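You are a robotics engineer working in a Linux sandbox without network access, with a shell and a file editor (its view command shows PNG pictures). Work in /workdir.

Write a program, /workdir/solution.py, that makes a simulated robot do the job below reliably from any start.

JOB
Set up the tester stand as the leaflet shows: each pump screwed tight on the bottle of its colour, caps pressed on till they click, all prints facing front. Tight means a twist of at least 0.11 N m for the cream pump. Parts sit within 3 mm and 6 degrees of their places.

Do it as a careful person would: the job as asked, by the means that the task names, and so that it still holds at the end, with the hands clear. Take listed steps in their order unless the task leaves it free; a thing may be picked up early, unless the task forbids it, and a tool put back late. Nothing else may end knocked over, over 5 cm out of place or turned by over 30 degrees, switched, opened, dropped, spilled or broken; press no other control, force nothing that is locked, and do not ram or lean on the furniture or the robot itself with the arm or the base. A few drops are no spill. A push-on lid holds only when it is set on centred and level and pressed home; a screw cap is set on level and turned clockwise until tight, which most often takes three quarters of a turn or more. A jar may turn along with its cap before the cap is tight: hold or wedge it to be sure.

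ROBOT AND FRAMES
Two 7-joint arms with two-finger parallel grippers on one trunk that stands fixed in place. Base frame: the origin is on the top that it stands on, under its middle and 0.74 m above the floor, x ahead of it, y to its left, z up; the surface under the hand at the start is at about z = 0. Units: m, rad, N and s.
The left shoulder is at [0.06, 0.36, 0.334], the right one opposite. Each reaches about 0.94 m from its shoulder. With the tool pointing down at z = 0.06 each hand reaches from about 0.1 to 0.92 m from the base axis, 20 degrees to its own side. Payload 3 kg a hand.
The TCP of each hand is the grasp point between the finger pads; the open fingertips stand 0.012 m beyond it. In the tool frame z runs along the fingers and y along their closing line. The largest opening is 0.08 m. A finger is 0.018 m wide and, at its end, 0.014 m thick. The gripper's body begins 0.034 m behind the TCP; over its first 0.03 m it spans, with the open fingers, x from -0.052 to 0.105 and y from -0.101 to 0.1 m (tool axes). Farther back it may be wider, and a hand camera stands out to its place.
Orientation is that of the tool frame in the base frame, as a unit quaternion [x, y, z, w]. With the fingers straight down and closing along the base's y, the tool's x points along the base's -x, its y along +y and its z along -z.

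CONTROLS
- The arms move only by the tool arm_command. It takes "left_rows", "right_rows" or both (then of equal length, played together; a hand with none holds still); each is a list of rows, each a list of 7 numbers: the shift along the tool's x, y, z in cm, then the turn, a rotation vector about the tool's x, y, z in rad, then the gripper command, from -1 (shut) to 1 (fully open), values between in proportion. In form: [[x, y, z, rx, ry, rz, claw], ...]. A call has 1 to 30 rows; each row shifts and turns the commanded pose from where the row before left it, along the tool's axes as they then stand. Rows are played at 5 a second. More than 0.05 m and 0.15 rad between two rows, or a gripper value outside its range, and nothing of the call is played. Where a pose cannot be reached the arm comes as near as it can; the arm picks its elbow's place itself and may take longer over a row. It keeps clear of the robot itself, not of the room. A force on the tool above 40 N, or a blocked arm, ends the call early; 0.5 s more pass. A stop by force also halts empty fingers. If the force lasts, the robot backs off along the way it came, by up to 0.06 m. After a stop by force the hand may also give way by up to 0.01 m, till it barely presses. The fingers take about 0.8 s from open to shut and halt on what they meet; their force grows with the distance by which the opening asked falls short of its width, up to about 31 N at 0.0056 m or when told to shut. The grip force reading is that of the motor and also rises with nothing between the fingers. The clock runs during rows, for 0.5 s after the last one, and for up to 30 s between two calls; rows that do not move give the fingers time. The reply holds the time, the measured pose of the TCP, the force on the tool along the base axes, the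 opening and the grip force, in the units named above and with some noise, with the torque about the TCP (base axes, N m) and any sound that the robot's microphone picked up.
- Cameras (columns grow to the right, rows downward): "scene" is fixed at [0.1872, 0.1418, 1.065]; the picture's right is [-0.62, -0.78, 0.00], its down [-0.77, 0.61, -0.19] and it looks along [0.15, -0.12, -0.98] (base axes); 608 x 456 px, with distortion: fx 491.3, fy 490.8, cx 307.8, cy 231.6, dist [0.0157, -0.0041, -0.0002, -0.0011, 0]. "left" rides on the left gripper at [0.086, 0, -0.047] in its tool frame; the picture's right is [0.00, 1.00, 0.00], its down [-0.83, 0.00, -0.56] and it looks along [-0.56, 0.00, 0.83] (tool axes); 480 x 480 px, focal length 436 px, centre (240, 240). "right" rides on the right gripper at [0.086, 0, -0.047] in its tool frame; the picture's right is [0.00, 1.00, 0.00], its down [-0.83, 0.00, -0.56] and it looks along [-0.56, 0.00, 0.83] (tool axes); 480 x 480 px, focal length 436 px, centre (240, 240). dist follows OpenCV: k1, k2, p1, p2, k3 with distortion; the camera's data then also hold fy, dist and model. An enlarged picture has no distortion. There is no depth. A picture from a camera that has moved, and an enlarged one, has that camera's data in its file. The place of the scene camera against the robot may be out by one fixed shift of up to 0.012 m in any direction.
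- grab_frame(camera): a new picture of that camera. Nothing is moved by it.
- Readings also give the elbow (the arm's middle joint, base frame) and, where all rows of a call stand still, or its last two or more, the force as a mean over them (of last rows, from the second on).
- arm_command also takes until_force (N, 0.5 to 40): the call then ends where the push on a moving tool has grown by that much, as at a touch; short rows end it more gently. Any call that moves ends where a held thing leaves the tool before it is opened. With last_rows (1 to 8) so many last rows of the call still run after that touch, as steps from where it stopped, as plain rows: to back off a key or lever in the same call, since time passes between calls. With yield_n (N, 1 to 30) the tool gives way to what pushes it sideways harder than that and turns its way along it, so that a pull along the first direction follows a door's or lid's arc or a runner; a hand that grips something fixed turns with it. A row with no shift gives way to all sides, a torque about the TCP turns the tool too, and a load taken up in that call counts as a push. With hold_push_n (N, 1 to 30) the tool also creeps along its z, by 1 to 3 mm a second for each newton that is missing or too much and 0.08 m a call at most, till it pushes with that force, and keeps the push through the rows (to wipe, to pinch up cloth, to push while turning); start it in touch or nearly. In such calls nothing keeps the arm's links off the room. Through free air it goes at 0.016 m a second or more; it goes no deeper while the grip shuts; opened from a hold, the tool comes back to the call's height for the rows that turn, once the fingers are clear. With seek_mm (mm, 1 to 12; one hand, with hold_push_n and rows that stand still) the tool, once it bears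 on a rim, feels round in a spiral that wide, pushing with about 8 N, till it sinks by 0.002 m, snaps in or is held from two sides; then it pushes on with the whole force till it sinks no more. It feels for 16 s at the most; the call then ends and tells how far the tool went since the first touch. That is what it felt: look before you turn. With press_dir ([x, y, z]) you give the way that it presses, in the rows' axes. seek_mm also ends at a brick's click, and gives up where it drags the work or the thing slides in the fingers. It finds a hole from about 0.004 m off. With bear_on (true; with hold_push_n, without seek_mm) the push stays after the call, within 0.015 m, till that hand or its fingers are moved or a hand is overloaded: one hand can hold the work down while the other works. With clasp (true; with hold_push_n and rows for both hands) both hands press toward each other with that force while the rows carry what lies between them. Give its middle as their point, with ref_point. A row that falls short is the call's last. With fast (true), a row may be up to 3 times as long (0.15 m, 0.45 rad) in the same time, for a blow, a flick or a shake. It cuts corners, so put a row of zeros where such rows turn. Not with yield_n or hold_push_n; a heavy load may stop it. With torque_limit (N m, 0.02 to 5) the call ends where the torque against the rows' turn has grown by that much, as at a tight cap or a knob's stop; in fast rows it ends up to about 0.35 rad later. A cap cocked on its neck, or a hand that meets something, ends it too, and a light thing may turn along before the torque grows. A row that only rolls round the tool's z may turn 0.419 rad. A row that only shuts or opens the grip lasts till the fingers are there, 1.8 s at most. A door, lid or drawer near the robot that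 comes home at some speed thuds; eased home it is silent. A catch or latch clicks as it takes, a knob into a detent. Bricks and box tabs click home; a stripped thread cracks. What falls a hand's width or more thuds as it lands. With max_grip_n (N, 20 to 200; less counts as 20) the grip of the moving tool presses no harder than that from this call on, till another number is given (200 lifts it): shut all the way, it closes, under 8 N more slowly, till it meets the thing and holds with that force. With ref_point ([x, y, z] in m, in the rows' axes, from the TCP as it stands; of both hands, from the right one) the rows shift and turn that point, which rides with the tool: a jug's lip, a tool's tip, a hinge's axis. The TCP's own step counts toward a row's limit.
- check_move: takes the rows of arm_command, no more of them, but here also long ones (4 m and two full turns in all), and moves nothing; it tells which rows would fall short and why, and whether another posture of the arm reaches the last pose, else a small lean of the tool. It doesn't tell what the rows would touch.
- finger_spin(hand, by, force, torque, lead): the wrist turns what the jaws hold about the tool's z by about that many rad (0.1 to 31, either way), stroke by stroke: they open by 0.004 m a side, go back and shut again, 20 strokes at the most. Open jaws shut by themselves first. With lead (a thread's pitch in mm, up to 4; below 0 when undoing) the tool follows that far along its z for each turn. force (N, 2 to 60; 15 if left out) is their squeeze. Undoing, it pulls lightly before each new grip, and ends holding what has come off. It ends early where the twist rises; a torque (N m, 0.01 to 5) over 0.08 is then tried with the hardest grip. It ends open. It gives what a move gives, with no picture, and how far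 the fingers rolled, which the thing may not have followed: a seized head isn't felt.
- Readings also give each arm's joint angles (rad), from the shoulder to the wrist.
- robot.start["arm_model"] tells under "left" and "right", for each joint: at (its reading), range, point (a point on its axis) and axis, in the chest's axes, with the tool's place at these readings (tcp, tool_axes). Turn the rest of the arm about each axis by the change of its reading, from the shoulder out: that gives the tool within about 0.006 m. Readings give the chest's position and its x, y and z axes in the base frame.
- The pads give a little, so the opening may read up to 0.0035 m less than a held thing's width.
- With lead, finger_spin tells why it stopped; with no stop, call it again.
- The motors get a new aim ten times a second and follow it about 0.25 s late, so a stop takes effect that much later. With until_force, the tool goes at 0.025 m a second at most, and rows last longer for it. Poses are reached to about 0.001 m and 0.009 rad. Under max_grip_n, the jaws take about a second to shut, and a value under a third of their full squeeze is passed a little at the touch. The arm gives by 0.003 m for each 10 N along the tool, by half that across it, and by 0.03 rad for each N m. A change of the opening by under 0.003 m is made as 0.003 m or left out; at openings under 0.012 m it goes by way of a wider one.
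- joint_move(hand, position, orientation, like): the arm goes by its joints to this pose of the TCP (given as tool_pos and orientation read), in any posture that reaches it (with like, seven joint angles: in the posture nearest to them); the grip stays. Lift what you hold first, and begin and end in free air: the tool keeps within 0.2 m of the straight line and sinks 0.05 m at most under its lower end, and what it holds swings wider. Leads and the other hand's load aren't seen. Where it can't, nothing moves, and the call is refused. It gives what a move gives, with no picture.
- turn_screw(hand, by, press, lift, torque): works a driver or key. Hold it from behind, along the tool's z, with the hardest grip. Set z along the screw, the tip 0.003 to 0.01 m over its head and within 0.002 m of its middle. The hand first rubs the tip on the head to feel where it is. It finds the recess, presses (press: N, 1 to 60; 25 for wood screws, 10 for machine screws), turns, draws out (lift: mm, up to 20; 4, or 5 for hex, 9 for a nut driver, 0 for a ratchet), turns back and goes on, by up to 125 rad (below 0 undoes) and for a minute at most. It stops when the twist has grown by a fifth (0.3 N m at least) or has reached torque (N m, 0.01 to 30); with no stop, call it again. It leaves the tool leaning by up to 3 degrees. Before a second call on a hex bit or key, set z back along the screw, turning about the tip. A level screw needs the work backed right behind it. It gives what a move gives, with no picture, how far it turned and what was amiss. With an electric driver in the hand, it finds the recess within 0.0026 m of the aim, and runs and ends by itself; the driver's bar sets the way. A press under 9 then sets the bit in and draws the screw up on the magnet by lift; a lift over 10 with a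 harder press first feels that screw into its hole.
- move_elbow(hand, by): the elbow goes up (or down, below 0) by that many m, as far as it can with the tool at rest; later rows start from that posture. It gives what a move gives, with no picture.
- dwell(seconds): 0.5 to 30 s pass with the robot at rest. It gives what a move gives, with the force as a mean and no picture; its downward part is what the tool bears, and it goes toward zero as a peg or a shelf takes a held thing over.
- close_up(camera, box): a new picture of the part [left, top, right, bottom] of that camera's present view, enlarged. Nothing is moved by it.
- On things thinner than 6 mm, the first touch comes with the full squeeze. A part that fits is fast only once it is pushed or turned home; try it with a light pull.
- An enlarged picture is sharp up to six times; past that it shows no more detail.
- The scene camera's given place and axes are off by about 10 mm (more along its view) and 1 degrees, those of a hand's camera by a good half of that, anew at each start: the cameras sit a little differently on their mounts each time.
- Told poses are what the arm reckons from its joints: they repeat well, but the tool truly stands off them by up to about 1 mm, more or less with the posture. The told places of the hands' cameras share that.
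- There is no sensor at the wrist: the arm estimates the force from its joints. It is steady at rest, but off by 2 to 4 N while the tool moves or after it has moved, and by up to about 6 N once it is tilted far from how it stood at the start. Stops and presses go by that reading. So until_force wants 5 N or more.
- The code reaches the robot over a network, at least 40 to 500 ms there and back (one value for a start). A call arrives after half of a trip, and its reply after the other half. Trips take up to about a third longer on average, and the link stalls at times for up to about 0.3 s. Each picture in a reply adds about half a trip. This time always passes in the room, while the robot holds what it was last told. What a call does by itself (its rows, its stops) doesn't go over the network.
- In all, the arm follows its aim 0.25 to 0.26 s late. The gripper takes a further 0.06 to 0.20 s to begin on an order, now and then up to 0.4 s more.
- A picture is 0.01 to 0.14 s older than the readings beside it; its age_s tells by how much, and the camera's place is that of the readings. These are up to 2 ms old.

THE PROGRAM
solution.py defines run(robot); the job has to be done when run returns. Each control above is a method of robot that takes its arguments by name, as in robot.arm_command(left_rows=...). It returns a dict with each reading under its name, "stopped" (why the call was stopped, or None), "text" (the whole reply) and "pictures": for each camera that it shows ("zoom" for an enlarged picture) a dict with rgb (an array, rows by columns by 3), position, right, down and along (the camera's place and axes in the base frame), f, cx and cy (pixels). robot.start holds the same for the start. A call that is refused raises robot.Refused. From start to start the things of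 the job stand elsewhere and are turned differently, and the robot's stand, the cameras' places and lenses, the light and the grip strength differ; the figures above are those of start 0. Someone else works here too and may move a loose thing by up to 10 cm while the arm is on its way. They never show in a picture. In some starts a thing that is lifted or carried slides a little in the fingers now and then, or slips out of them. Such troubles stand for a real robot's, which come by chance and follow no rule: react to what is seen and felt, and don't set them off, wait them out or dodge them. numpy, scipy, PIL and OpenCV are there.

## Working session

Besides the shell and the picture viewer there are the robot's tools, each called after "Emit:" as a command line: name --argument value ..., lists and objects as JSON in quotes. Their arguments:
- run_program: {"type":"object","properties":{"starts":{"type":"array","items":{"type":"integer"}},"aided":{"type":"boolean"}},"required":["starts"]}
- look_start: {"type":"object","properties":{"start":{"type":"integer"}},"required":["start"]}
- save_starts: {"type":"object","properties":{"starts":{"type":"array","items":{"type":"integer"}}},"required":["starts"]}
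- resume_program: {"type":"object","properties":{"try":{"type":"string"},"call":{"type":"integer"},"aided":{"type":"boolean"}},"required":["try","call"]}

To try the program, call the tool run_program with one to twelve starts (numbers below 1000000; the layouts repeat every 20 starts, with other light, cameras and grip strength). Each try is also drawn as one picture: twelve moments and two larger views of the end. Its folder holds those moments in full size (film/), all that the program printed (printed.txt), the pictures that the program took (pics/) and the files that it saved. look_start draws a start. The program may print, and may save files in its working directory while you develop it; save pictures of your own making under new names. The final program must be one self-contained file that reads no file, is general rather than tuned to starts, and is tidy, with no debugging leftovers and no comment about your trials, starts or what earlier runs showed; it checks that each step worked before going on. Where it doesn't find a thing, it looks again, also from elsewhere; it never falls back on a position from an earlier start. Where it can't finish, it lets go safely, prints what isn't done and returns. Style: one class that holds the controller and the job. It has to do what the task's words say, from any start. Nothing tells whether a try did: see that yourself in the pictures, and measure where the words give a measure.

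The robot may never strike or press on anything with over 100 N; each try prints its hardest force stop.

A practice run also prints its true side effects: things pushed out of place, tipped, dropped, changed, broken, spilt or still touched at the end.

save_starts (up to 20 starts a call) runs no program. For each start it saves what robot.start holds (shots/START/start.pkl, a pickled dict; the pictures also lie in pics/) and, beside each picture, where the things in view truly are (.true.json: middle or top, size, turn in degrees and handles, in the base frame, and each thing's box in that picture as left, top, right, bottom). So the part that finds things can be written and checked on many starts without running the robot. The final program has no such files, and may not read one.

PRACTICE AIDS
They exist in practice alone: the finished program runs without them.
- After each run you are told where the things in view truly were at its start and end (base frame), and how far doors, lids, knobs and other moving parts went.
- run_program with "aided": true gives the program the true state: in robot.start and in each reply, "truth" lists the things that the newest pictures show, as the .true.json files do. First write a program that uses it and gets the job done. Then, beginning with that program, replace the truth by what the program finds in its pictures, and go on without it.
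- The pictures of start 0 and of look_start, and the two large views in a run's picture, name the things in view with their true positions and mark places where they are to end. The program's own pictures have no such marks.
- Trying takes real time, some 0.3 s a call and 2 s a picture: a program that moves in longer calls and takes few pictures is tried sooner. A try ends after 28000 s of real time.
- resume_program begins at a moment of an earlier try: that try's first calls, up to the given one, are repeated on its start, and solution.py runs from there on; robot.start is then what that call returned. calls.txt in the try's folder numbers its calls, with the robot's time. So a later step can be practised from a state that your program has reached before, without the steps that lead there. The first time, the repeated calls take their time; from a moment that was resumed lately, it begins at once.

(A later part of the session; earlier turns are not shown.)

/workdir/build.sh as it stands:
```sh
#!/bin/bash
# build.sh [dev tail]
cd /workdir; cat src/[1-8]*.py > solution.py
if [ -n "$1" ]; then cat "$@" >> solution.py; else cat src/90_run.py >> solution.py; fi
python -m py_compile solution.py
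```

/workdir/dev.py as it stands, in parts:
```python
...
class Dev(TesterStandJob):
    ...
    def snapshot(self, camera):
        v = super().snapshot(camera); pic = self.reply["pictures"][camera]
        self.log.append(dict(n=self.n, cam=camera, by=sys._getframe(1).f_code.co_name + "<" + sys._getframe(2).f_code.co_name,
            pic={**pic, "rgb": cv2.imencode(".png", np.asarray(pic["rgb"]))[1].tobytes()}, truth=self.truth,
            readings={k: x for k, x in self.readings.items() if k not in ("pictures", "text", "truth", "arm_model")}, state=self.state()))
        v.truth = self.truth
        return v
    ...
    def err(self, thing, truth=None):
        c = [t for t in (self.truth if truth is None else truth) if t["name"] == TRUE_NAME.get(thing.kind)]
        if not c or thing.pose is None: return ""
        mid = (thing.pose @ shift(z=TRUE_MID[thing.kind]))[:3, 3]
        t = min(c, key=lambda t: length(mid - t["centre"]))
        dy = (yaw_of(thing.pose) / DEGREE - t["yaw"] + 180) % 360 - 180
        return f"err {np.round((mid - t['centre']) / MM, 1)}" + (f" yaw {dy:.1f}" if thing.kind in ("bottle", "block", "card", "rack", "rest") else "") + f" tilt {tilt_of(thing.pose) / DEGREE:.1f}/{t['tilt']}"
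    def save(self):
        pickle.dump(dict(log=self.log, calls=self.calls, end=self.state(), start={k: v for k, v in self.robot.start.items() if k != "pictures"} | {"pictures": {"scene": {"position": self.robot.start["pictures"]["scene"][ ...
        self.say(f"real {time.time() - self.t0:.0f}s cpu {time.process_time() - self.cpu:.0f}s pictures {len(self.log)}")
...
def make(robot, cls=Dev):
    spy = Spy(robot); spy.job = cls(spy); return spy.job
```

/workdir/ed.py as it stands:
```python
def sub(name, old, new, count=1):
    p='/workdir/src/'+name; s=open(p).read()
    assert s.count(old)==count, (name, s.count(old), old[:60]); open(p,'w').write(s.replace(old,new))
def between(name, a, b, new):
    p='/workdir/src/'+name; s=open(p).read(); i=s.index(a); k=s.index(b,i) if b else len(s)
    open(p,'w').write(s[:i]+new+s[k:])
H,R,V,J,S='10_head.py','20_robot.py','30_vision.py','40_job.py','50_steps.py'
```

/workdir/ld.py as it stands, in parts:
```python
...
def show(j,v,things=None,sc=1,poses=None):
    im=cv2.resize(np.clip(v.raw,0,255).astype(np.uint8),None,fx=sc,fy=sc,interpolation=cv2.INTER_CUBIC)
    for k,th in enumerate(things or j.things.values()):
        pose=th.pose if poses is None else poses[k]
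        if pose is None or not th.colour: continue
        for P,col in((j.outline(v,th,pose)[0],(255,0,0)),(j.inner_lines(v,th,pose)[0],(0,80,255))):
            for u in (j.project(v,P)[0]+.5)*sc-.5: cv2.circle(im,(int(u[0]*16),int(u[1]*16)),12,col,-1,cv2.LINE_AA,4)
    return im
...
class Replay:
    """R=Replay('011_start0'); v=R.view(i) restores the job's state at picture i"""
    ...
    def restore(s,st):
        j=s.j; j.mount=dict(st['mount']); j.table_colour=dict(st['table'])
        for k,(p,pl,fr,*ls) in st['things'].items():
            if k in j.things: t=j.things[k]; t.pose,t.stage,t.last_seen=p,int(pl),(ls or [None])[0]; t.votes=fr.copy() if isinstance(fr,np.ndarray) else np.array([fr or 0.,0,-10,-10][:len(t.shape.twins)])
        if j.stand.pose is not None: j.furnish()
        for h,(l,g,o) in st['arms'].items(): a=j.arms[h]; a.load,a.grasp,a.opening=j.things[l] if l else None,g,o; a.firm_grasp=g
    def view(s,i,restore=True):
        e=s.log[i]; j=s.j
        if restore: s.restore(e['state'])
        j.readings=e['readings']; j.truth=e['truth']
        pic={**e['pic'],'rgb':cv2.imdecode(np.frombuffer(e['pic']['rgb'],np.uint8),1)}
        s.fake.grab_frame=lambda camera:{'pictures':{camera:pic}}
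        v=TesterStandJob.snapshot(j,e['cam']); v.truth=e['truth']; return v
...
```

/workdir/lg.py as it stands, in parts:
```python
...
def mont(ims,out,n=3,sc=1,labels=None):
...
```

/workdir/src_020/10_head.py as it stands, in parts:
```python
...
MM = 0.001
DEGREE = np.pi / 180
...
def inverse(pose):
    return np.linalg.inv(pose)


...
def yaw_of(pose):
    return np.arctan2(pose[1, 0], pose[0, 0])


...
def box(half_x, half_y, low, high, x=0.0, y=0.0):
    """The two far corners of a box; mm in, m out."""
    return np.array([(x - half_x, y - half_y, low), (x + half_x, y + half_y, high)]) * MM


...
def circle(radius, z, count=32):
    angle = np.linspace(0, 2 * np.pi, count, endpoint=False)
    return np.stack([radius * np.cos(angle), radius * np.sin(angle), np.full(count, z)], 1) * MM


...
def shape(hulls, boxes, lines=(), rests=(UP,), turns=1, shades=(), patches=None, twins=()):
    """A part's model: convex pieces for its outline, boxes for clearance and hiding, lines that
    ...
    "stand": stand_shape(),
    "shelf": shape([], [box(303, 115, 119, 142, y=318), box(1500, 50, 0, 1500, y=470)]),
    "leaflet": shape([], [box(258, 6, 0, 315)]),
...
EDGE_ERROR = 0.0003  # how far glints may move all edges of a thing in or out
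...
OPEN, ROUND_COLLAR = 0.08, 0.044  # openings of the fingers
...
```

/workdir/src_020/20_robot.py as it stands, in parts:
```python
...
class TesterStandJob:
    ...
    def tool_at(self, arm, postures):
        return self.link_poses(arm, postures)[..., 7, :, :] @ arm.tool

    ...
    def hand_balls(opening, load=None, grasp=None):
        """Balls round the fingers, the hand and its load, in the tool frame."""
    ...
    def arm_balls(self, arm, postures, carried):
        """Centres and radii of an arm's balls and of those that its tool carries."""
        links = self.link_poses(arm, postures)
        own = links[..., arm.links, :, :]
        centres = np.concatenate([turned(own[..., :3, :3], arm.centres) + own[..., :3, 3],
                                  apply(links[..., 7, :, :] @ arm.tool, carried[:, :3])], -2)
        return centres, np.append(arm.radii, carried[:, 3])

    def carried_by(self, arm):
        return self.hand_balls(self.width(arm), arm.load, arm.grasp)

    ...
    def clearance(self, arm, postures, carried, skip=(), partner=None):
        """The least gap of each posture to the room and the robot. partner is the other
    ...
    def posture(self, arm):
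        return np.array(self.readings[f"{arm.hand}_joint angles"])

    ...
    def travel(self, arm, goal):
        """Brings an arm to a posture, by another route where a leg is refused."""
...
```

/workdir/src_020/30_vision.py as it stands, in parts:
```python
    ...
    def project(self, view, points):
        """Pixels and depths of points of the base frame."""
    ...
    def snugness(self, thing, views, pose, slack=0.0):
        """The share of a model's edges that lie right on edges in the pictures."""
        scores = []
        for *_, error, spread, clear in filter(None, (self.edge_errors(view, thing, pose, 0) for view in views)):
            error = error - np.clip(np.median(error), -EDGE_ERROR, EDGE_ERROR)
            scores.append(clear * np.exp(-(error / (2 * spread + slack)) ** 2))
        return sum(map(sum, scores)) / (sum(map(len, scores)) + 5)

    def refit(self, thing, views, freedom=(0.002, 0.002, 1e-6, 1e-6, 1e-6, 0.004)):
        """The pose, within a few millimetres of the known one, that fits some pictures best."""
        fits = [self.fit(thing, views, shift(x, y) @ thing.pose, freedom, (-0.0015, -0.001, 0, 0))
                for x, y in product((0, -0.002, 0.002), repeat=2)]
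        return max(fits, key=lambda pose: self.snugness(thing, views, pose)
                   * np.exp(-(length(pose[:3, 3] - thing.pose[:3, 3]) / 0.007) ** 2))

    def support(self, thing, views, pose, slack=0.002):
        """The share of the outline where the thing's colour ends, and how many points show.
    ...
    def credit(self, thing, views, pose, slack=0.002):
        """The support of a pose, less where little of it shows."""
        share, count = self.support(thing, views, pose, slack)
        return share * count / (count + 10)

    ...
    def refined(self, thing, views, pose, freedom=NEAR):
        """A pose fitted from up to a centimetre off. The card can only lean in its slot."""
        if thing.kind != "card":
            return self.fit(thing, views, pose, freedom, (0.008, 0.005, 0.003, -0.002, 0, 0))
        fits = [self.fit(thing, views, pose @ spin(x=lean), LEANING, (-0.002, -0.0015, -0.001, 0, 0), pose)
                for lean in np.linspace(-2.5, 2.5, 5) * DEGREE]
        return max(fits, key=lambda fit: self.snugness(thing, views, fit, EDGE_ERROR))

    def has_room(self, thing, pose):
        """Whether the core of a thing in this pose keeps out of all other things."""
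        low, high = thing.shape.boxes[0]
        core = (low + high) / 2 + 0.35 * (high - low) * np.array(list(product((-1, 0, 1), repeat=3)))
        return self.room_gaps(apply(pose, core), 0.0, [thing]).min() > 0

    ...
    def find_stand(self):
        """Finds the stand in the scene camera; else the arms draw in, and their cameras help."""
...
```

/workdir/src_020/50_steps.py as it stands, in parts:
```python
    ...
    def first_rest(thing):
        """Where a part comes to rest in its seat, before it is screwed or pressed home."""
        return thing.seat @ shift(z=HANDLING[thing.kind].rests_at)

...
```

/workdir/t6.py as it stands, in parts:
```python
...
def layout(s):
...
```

```bash
cd /workdir && cat rv.py; for s in 1010 1001; do echo == $s; grep -n -B6 -A4 "does not sit" runs/021_start$s/notes.txt | cut -c1-220 | head -14; done
```

```text
# rv.py RUN ncols scale idx..   (overlay = the state just after that picture was used)
from ld import *
R=Replay(sys.argv[1])
if len(sys.argv)<3: print(R.index()); sys.exit()
ims=[]; idx=[int(i)%len(R.log) for i in sys.argv[4:]]
for i in idx:
    v=R.view(i); nxt=R.log[i+1]['state'] if i+1<len(R.log) else R.d['end']
    held=[a.load for a in R.j.arms.values() if a.load]; R.restore(nxt)
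    for a in R.j.arms.values():
        if a.load and a.load in held: a.load.pose=R.j.tool(a)@inverse(a.grasp)
        elif a.load: a.load.pose=R.log[i]['state']['things'][a.load.name][0]
    ims.append(show(R.j,v))
lg.mont(ims,'pics/a.png',int(sys.argv[2]),float(sys.argv[3]),[f"{i} n{R.log[i]['n']} {R.log[i]['by']}" for i in idx])
== 1010
17-[183 361s p46]    load 45 orange bottle  [-0.2 -0.  -0. ] [ 0. -0. -0.] err [ 0.6 -0.4  0.4] yaw -0.4 tilt 0.4/1 base [0.4 0. ]
18-[185 364s p47]    load 46 orange bottle  [-0.2 -0.2 -0.1] [ 0. -0.  0.] err [ 0.7 -0.1  0.1] yaw 0.1 tilt 0.2/0 base [ 0.5 -0.2]
19-[195 378s p49] done the orange bottle in its socket left err [-0.4 -0.  -0.5] yaw -0.1 tilt 0.0/0 
20-[195 378s p49]    take green pump left up [-0. -0.  1.] grasp [ 6.  0. 17.] [-0.71  0.   -0.71] cost 3.9 top 0.156 votes [0.]
21-[209 416s p52]    load 51 green pump  [-1.  -0.3 -0.9] [-0.  0. -0.] err [-0.2 -0.2  0.1] tilt 0.4/0 base [-0.9  0. ]
22-[211 418s p53]    load 52 green pump  [-1.1  0.2 -1.1] [-0. -0. -0.] err [-1.   0.4  0.2] tilt 0.3/0 base [-1.1  0.1]
23:[219 433s p55] SETBACK the green pump does not sit in its place
24-[223 439s p57]    locate green pump False
25-[226 443s p58]    locate green pump False
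26-[243 475s p65]    locate green pump False
27-[260 507s p72]    locate green pump False
== 1001
35-[292 579s p82]    load 81 orange bottle SLID [-0.1 -0.  -0. ] [-0.1 -0.4  0. ] err [-1.9  0.  -0.2] yaw -0.1 tilt 0.7/1 base [-1.5  0.8]
36-[294 583s p83]    load 82 orange bottle  [-1.1  0.1  0. ] [-0.  0. -0.] err [-3.   0.6  0.4] yaw -0.1 tilt 0.4/1 base [-1.9  1. ]
37-[302 594s p85] done the orange bottle in its socket right err [-1.  -0.4 -0.5] yaw 0.1 tilt 0.0/0 
38-[302 594s p85]    take green pump right up [-0.  0.  1.] grasp [ 6.  0. 17.] [-0.71  0.   -0.71] cost 5.3 top 0.156 votes [0.]
39-[323 655s p88]    load 87 green pump  [-0.9  0.4 -0.9] [-0.  0. -0.] err [-1.  -0.2  0.3] tilt 0.5/1 base [-0.6  0.9]
40-[325 657s p89]    load 88 green pump  [-0.6  0.8 -0.6] [-0. -0. -0.] err [-0.6  0.  -0. ] tilt 0.2/0 base [-0.4  0.8]
41:[335 675s p91] SETBACK the green pump does not sit in its place
42-[341 687s p93]    locate green pump False
43-[344 691s p94]    locate green pump False
44-[360 722s p101]    locate green pump False
45-[375 748s p108]    locate green pump False
```

```bash
cd /workdir && cat > t41.py <<'E'
from ld import *
ims=[]
for run,a in (('021_start1010',53),('021_start1001',89)):
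    R=Replay(run); j=R.j; vs=[R.view(a),R.view(a+1)]; th=j.things['green pump']; seat=j.first_rest(th); th.pose=seat
    pose=j.refit(th,vs,(0.002, 0.002, 1e-6, 1e-6, 1e-6, 0.03))
    print(run,(inverse(seat)@pose)[:3,3]/MM,'snug',j.snugness(th,vs,pose,EDGE_ERROR),'credit',j.credit(th,vs,pose),[j.support(th,[v],pose) for v in vs], j.err(th))
    th.pose=pose
    ims+=[show(j,v) for v in vs]
    vs2=[R.view(a+k) for k in (2,3,4,5)]; th.pose=seat
    for v in vs2: 
        p=j.refined(th,[v],seat); print('  ',j.support(th,[v],p),j.snugness(th,[v],p,EDGE_ERROR),j.has_room(th,p))
    ims+=[show(j,v) for v in vs2[:2]]
lg.mont(ims,'pics/a.png',4,1.0)
E
python t41.py
```

```text
021_start1010 [-0.4089  0.4601 -0.    ] snug 0.7544553537159335 credit 0.23398692810457514 [(np.float64(0.2737351730815783), 81), (np.float64(0.2190761050182785), 59)] err [-0.2 -0.   0. ] tilt 0.0/0
   (np.float64(0.3395424836601307), 48) 0.5311165730697857 False
   (np.float64(0.7354248366013072), 60) 0.8588893249049293 False
   (np.float64(0.7975407111997341), 59) 0.7765043446898208 False
   (np.float64(0.5002801120448179), 35) 0.7053367686717632 False
021_start1001 [-0.4856 -0.0572 -0.    ] snug 0.7533090824523118 credit 0.23838077166350413 [(np.float64(0.28278335724533715), 82), (np.float64(0.21842514783691255), 63)] err [-0.4 -0.4  0. ] tilt 0.0/0
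   (np.float64(0.3364545818327331), 49) 0.544858827067582 False
   (np.float64(0.7304403728704596), 61) 0.8708087312443895 False
   (np.float64(0.799292831886853), 61) 0.8292354393011544 False
   (np.float64(0.4976220275344181), 47) 0.7257986523810345 False
```

View /workdir/pics/a.png

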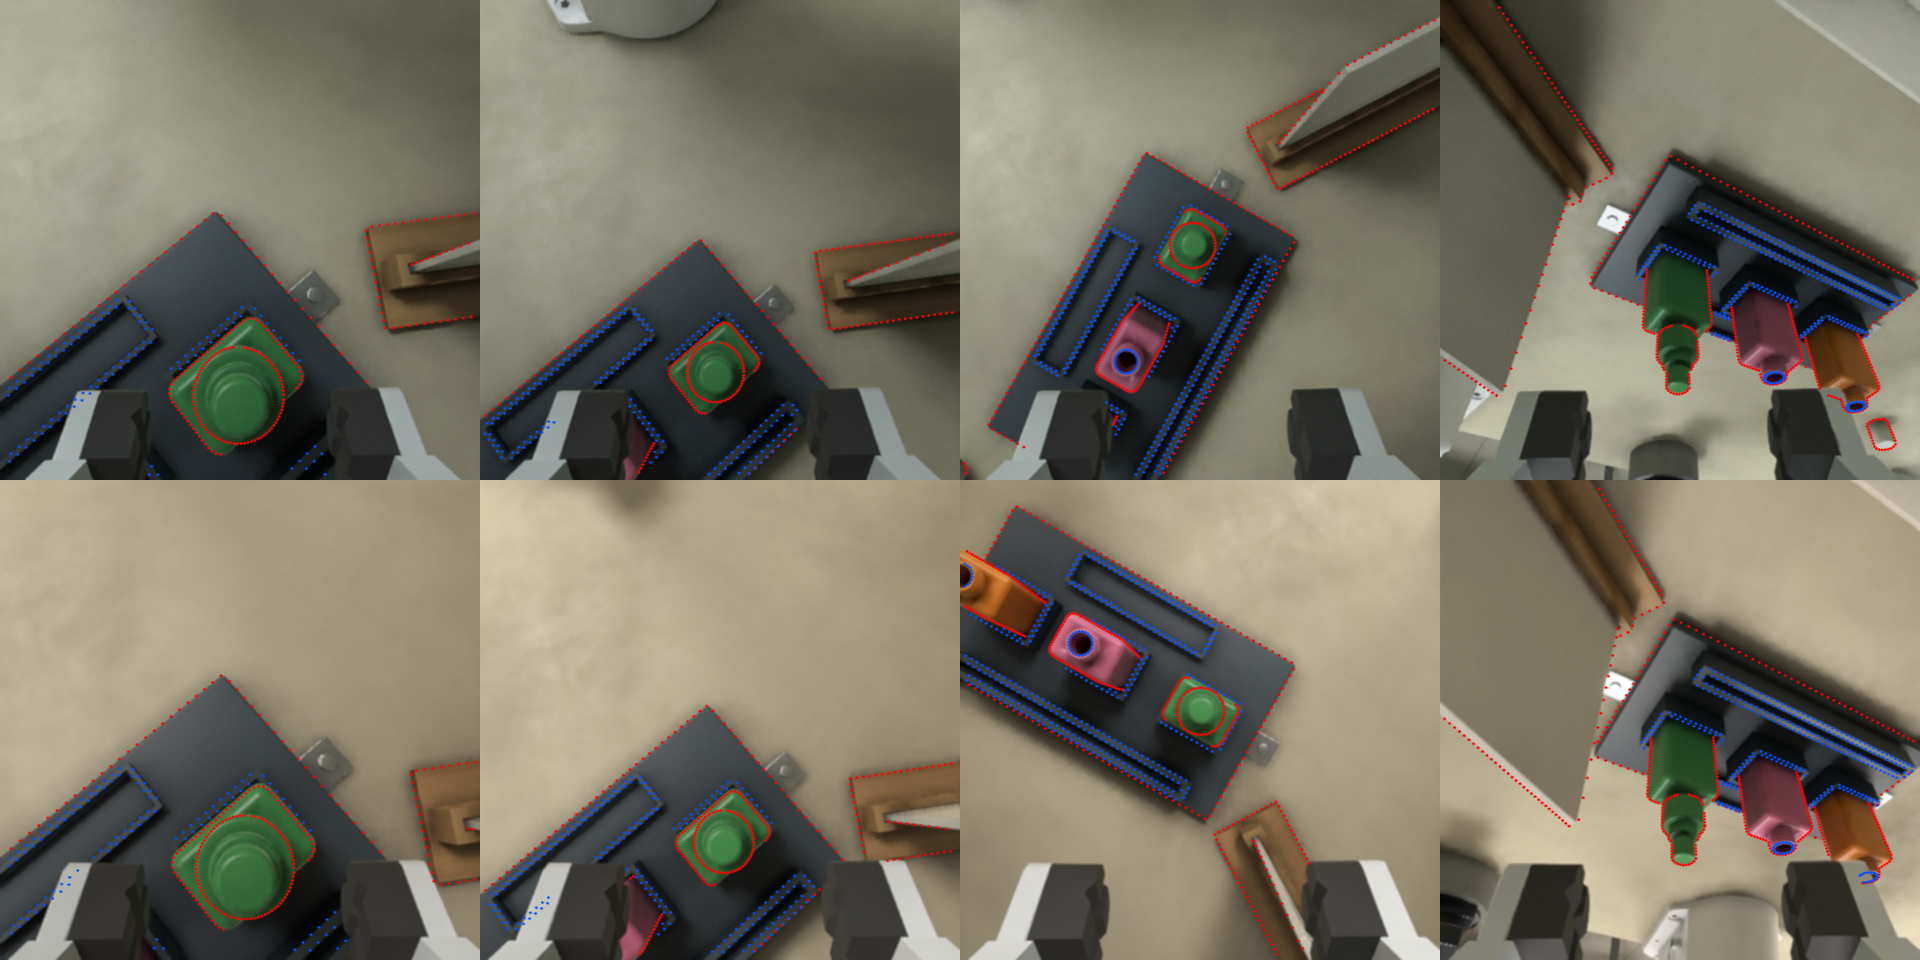

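```bash
cd /workdir && cut -c1-200 runs/021_start1001/moves.txt | sed -n 1,16p; cat > t42.py <<'E'
from ld import *
R=Replay('021_start1001'); j=R.j
for c in R.d['calls']:
    if 10<=c['n']<=19 and c['control']=='joint_move':
        print(c['n'],c['by'],c['before'].round(2),np.round(c['k']['like'],2),np.round(c['reply'][c['hand']+'_joint angles'],2),c['reply'].get('stopped'))
c=[c for c in R.d['calls'] if c['n']==17][0]
R.restore(R.log[c['p']]['state']); arm=j.arms['left']; j.readings=c['reply']; j.floor=0
print(c['reply'])
q=np.array(c['reply']['left_joint angles']); print(j.clearance(arm,np.array([q]),j.carried_by(arm)))
L=np.linspace(c['before'],c['k']['like'],11); print(j.clearance(arm,L,j.carried_by(arm)).round(3)); print(j.tool_at(arm,L)[:,:3,3].round(3))
print(arm.limits)
E
python t42.py; ls runs/021_start1001/film | head -20
```

```text
2 4s p1 r joint swing<travel<take_turn<look_at<calibrate<prep [0.0482, -0.745, 0.4136] F [-0.3, 0.7, 0.3] w 0.0799  
3 8s p1 l joint swing<travel<take_turn<look_at<calibrate<prep [0.4856, -0.2529, 0.2847] F [-0.4, -2.1, 0.4] w 0.0799  
5 11s p2 l joint swing<travel<take_turn<look_at<calibrate<prep [0.3513, -0.0539, 0.3228] F [1.5, -3.1, 2.6] w 0.0799  
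7 14s p3 l joint swing<travel<take_turn<look_at<calibrate<prep [0.3714, -0.2035, 0.2459] F [0.2, -1.9, 2.4] w 0.0799  
9 17s p4 l joint swing<travel<take_turn<look_at<calibrate<prep [0.4143, -0.2165, 0.4025] F [0.8, -2.8, 1.4] w 0.0799  
11 20s p5 l joint swing<travel<take_turn<look_at<calibrate<prep [0.362, -0.0981, 0.2843] F [0.3, -1.8, 1.1] w 0.0799  
13 24s p6 l joint swing<travel<take_turn<look_at<calibrate<prep [0.3661, -0.3207, 0.2841] F [0.2, -2.1, 0.6] w 0.0799  
15 27s p7 l joint swing<swing<travel<take_turn<look_at<calibrat [0.6314, 0.1244, 0.4637] F [1.5, -1.5, -0.9] w 0.0799  
16 29s p7 l joint swing<swing<travel<take_turn<look_at<calibrat [0.4734, 0.5156, 0.5648] F [0.2, -1.3, 1.4] w 0.0799  
17 33s p7 l joint swing<travel<take_turn<look_at<calibrate<prep [0.3471, 0.8004, 0.3853] F [0.9, -2.4, 2.0] w 0.0799 stopped (left hand): the arm was blocked; the commanded pose is now the measured on
19 39s p8 l joint swing<travel<take_turn<look_at<calibrate<prep [0.5507, 0.0856, 0.4752] F [0.6, -1.5, 2.3] w 0.0799  
20 41s p8 l joint swing<travel<take_turn<look_at<calibrate<prep [0.4824, -0.2533, 0.2844] F [0.9, -3.7, 2.2] w 0.0799  
22 44s p9 l joint swing<travel<take_turn<look_at<calibrate<prep [0.2704, -0.1035, 0.3479] F [-0.1, -3.6, 1.0] w 0.0799  
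24 46s p10 l joint swing<travel<take_turn<look_at<calibrate<prep [0.3798, -0.1983, 0.2455] F [-1.1, -2.9, 1.6] w 0.0799  
26 49s p11 l joint swing<travel<take_turn<look_at<calibrate<prep [0.3674, -0.2407, 0.4028] F [-1.1, -2.3, 1.7] w 0.0799  
28 52s p12 l joint swing<travel<take_turn<look_at<calibrate<prep [0.3595, -0.0984, 0.2845] F [-0.9, -3.8, 1.3] w 0.0799  
11 swing<travel<take_turn<look_at<calibrate<prep [ 1.09  0.65 -0.08  0.9  -0.02  1.82 -0.31] [ 1.12  0.14 -0.15  2.    0.07  1.16  0.23] [ 1.1   0.14 -0.13  2.    0.06  1.17  0.23] None
13 swing<travel<take_turn<look_at<calibrate<prep [ 1.1   0.14 -0.13  2.    0.06  1.17  0.23] [ 1.15  0.7  -0.06  1.16  0.21  1.29  1.47] [ 1.16  0.7  -0.08  1.16  0.22  1.29  1.47] None
15 swing<swing<travel<take_turn<look_at<calibrat [ 1.16  0.7  -0.08  1.16  0.22  1.29  1.47] [ 0.4   0.19 -0.06  1.49  0.16  1.47  1.06] [ 0.39  0.19 -0.05  1.49  0.16  1.48  1.06] None
16 swing<swing<travel<take_turn<look_at<calibrat [ 0.39  0.19 -0.05  1.49  0.16  1.48  1.06] [-0.37 -0.32 -0.04  1.82  0.1   1.65  0.65] [-0.36 -0.32 -0.04  1.82  0.09  1.65  0.65] None
17 swing<travel<take_turn<look_at<calibrate<prep [-0.36 -0.32 -0.04  1.82  0.09  1.65  0.65] [-1.99  0.04  0.54  2.09  0.56  1.09 -0.47] [-1.54 -0.09  0.41  2.05  0.43  1.25 -0.15] stopped (left hand): the arm was blocked; the commanded pose is now the measured one
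19 swing<travel<take_turn<look_at<calibrate<prep [-1.54 -0.09  0.41  2.05  0.43  1.25 -0.15] [ 0.51  0.    0.    1.7   0.    1.44 -1.12] [ 0.02  0.    0.49  1.7   0.    1.44 -1.13] None
{'stopped': 'stopped (left hand): the arm was blocked; the commanded pose is now the measured one', 'time': 32.6, 'left_tool_pos': [0.3471, 0.8004, 0.3853], 'left_orientation': [-0.527, 0.829, -0.166, 0.083], 'left_contact_force': [0.9, -2.4, 2.0], 'left_torque': [0.25, 0.21, 0.07], 'left_gripper_width': 0.0799, 'left_grasp_force': 0.1, 'left_joint angles': [-1.545, -0.093, 0.414, 2.046, 0.431, 1.253, -0.152], 'left_elbow': [0.094, 0.4051, 0.6561], 'right_tool_pos': [0.0489, -0.7451, 0.4131], 'right_orientation': [0.716, 0.698, 0.001, -0.001], 'right_contact_force': [-1.7, 0.3, 1.2], 'right_torque': [-0.09, -0.2, -0.1], 'right_gripper_width': 0.0799, 'right_grasp_force': 0.0, 'right_joint angles': [-1.616, -0.548, 0.012, 2.398, 0.007, 1.293, -0.01], 'right_elbow': [0.0649, -0.2662, 0.647], 'the left wrist leant on something, up to 94 N': '', 'chest position': [0.0001, -0.0, 0.3341], 'chest axes': [[1.0, 0.0, 0.0], [0.0, 1.0, 0.0], [0.0, 0.0, 1.0]], 'stops so far': 1, 'stopped (left hand)': 'the arm was blocked; the commanded pose is now the measured one'}
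[0.06]
[0.033 0.041 0.05  0.058 0.06  0.06  0.06  0.06  0.06  0.06  0.06 ]
[[0.474 0.515 0.565]
 [0.475 0.555 0.542]
 [0.471 0.598 0.517]
 [0.461 0.642 0.492]
 [0.443 0.687 0.466]
 [0.418 0.73  0.44 ]
 [0.387 0.771 0.415]
 [0.349 0.809 0.39 ]
 [0.305 0.842 0.366]
 [0.257 0.87  0.343]
 [0.204 0.892 0.321]]
[[-2.8623  2.8623]
 [-1.7279  1.7279]
 [-2.8623  2.8623]
 [ 0.1047  3.0369]
 [-2.8623  2.8623]
 [-0.576   3.1241]
 [-3.6477  2.0769]]
00_0s.png
01_33s.png
02_63s.png
03_98s.png
04_210s.png
05_302s.png
06_464s.png
07_646s.png
08_841s.png
09_991s.png
10_1159s.png
11_1348s.png
```

View /workdir/runs/021_start1001/film/01_33s.png

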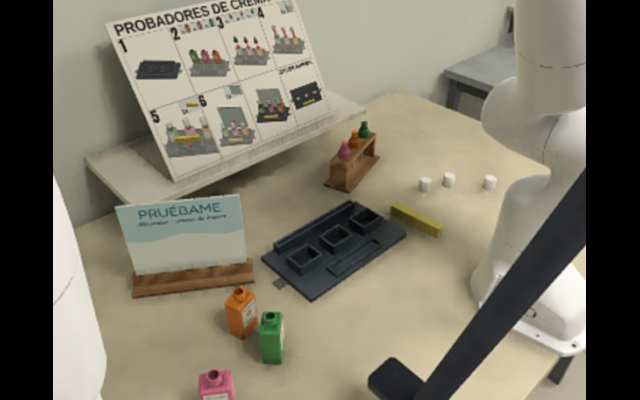

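```bash
cd /workdir; cat runs/021_start1001/printed.txt | head -5
```

```text
[17 29s] STOP joint_move stopped (left hand): the arm was blocked; the commanded pose is now the measured one
Setback: the left arm was stopped on its way: stopped (left hand): the arm was blocked; the commanded pose is now the measured one.
[76 159s] STOP arm_command stopped in row 5 (right hand): the held thing left the tool; the commanded pose is now the measured one
Setback: the block slipped out of the fingers.
[94 220s] STOP arm_command stopped in row 4 (right hand): the held thing left the tool; the commanded pose is now the measured one
```

```bash
cd /workdir && cat room.py | head -30; python rv.py 021_start1001 | cut -c1-600; ls runs/021_start1001/ runs/021_start1001/pics | head -20
```

```text
import pickle,json,numpy as np,lg
from vis import *
x=np.load('fit0.npy')
# orthographic top views in the leaflet's frame from the scene pictures
ims=[];lab=[]
for s in range(20):
    d=pickle.load(open(f'shots/{s}/start.pkl','rb')); t=json.load(open(f'shots/{s}/pics/000_scene.true.json'))['things']
    L=[a for a in t if a['name']=='leaflet'][0]; c=Cam(d['pictures']['scene'])
    R=Rz(np.radians(L['yaw'])); g=np.stack(np.meshgrid(np.arange(-1.1,0.9,0.005),np.arange(0.25,-1.0,-0.005)),-1)
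    P=np.concatenate([g,np.zeros_like(g[...,:1])],-1)@R.T+np.r_[L['centre'][:2],0]
    im=cv2.remap(c.rgb,c.proj(P).astype(np.float32),None,cv2.INTER_LINEAR)
    def px(u,v): return (int((u+1.1)/0.005),int((0.25-v)/0.005))
    cv2.rectangle(im,px(-.135,-.324+.075),px(.135,-.324-.075),(255,0,0),1)
    cv2.line(im,px(-1.1,.116),px(.9,.116),(0,0,255),1)
    cv2.line(im,px(-.8,.25),px(-.8,-1),(0,0,255),1)
    for b in ([0.06,.36,0],[0.06,-.36,0],[0,0,0]):
        q=(np.array(b)-np.r_[L['centre'][:2],0])@R; cv2.circle(im,px(*q[:2]),3,(255,0,255),-1)
    ims.append(im);lab.append(s)
lg.mont(ims,'pics/a.png',4,1,lab)
0:1s:find_stand<prepare 1:4l:look_at<calibrate 2:6l:look_at<calibrate 3:8l:look_at<calibrate 4:10l:look_at<calibrate 5:12l:look_at<calibrate 6:14l:look_at<calibrate 7:18s:find_stand<prepare 8:21l:look_at<calibrate 9:23l:look_at<calibrate 10:25l:look_at<calibrate 11:27l:look_at<calibrate 12:29l:look_at<calibrate 13:31l:look_at<calibrate 14:39r:look_at<calibrate 15:41r:look_at<calibrate 16:43r:look_at<calibrate 17:45r:look_at<calibrate 18:47r:look_at<calibrate 19:49r:look_at<calibrate 20:51r:look_at<survey 21:53r:look_at<survey 22:56r:look_at<survey 23:59r:look_at<survey 24:61r:look_at<survey 25
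runs/021_start1001/:
calls.txt
film
film.png
log.pkl
moves.txt
notes.txt
pics
printed.txt
solution.py

runs/021_start1001/pics:
000_left.json
000_left.png
000_right.json
000_right.png
000_scene.json
000_scene.png
001_scene.json
001_scene.png
```

View /workdir/runs/021_start1001/film.png

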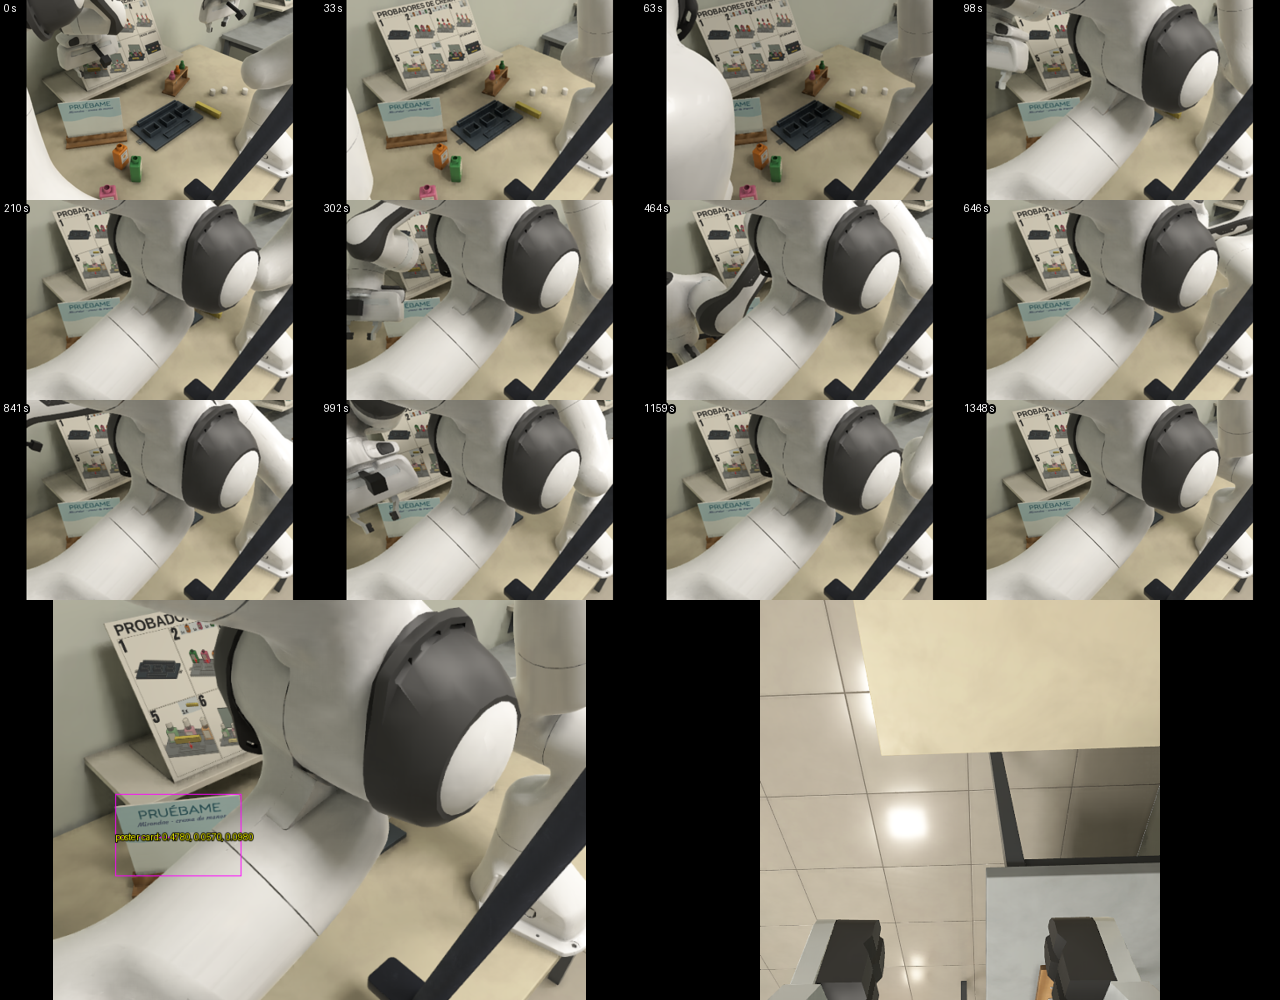

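```bash
cd /workdir && cat > t43.py <<'E'
from ld import *
R=Replay('021_start1001'); j=R.j; v=R.view(7); arm=j.arms['left']
q=j.posture(arm); C,r=j.arm_balls(arm,q,j.hand_balls(OPEN)); print(q); print(np.column_stack([C,r,np.append(arm.links,[7]*(len(r)-len(arm.links)))])[:len(arm.links)].round(3))
print('stand',j.stand.pose[:3,3],yaw_of(j.stand.pose)/DEGREE)
im=np.clip(v.raw,0,255).astype(np.uint8).copy(); P,d=j.project(v,C)
for p,dd,rr in list(zip(P,d,r))[:len(arm.links)]: cv2.circle(im,tuple(map(int,p)),int(rr*v.focal[0]/dd),(255,0,0),1)
ims=[im,cv2.imread('runs/021_start1001/pics/000_scene.png')[...,::-1],cv2.imread('runs/021_start1001/pics/000_left.png')[...,::-1]]
lg.mont([cv2.resize(np.ascontiguousarray(i),(608,456)) for i in ims],'pics/a.png',3,1.0)
E
python t43.py
```

```text
[-1.545 -0.093  0.414  2.046  0.431  1.253 -0.152]
[[ 0.06   0.36   0.084  0.087  0.   ]
 [ 0.06   0.36   0.15   0.087  0.   ]
 [ 0.06   0.36   0.227  0.087  0.   ]
 [ 0.045  0.36   0.01   0.105  0.   ]
 [-0.01   0.36   0.01   0.105  0.   ]
 [ 0.12   0.358  0.334  0.085  1.   ]
 [ 0.     0.362  0.334  0.085  1.   ]
 [ 0.06   0.351  0.428  0.077  2.   ]
 [ 0.06   0.344  0.507  0.077  2.   ]
 [ 0.059  0.337  0.586  0.077  2.   ]
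 [ 0.144  0.382  0.654  0.077  3.   ]
 [ 0.045  0.428  0.658  0.077  3.   ]
 [ 0.142  0.503  0.7    0.077  4.   ]
 [ 0.169  0.562  0.674  0.077  4.   ]
 [ 0.228  0.603  0.665  0.06   5.   ]
 [ 0.276  0.642  0.655  0.06   5.   ]
 [ 0.306  0.686  0.637  0.06   5.   ]
 [ 0.328  0.736  0.614  0.06   5.   ]
 [ 0.265  0.754  0.59   0.073  6.   ]
 [ 0.284  0.838  0.571  0.065  6.   ]
 [ 0.27   0.847  0.613  0.065  6.   ]]
stand [ 0.3593 -0.199   0.    ] -90.56302202065459
```

View /workdir/pics/a.png

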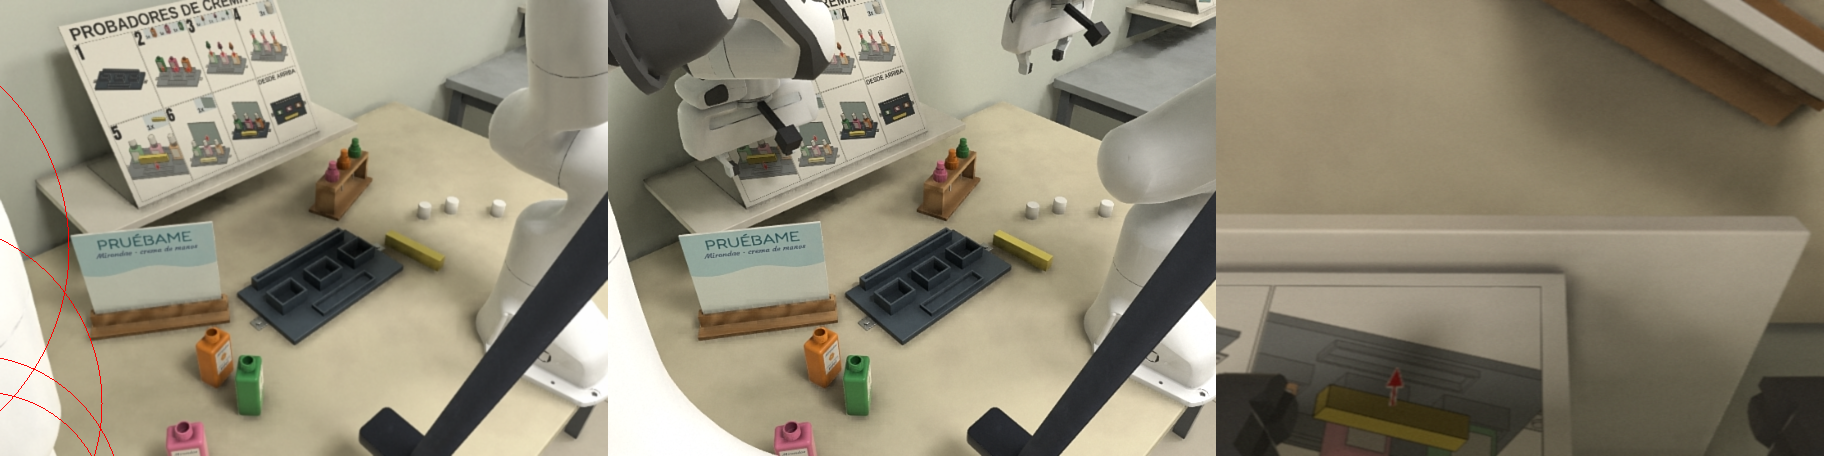

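```bash
cd /workdir && python - <<'E'
from ed import *
sub(H,'''shape([], [box(303, 115, 119, 142, y=318), box(1500, 50, 0, 1500, y=470)]),''','''shape([], [box(303, 115, 119, 142, y=318), box(1500, 50, 0, 1500, y=470),
                        box(50, 1500, 0, 1500, x=-1130)]),''')
E
cat > r_pano.py <<'E'
def run(robot):
    j = make(robot)
    try:
        j.find_stand()
        for arm in j.arms.values():
            j.travel(arm, np.array((0, -0.9, 0, 2.45, 0, np.pi-2.45+0.9, 0)))
        for arm in j.arms.values():
            for swing in (-0.3, -1.0, -1.7, -2.4):
                with suppress(Setback):
                    j.travel(arm, np.array((swing, -0.9, 0, 2.45, 0, np.pi-2.45+0.9+0.7, 0))); j.snapshot(arm.hand)
            with suppress(Setback): j.travel(arm, np.array((0, -0.9, 0, 2.45, 0, np.pi-2.45+0.9, 0)))
    except Exception:
        traceback.print_exc(file=sys.stdout)
    finally:
        j.save()
E
./build.sh dev.py r_pano.py; python - <<'E'
from ld import *
import t6
for s in range(20):
    j=t6.layout(s); print(s,j.stand.pose[:2,3],round(yaw_of(j.stand.pose)/DEGREE),end=' | ')
E
```

```text
0 [0.36 0.1 ] -90 | 1 [ 0.36 -0.2 ] -90 | 2 [0.36 0.2 ] -90 | 3 [0.36 0.2 ] -90 | 4 [ 0.395 -0.17 ] -45 | 5 [ 0.36 -0.1 ] -90 | 6 [0.36 0.1 ] -90 | 7 [ 0.395 -0.17 ] -45 | 8 [ 0.395 -0.17 ] -45 | 9 [ 0.3246 -0.0993] -45 | 10 [0.36 0.1 ] -90 | 11 [0.36 0.2 ] -90 | 12 [ 0.36 -0.1 ] -90 | 13 [ 0.395 -0.17 ] -45 | 14 [0.36 0.  ] -90 | 15 [ 0.36 -0.2 ] -90 | 16 [ 0.36 -0.1 ] -90 | 17 [ 0.36 -0.1 ] -90 | 18 [ 0.36 -0.2 ] -90 | 19 [0.36 0.  ] -90 | 
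```

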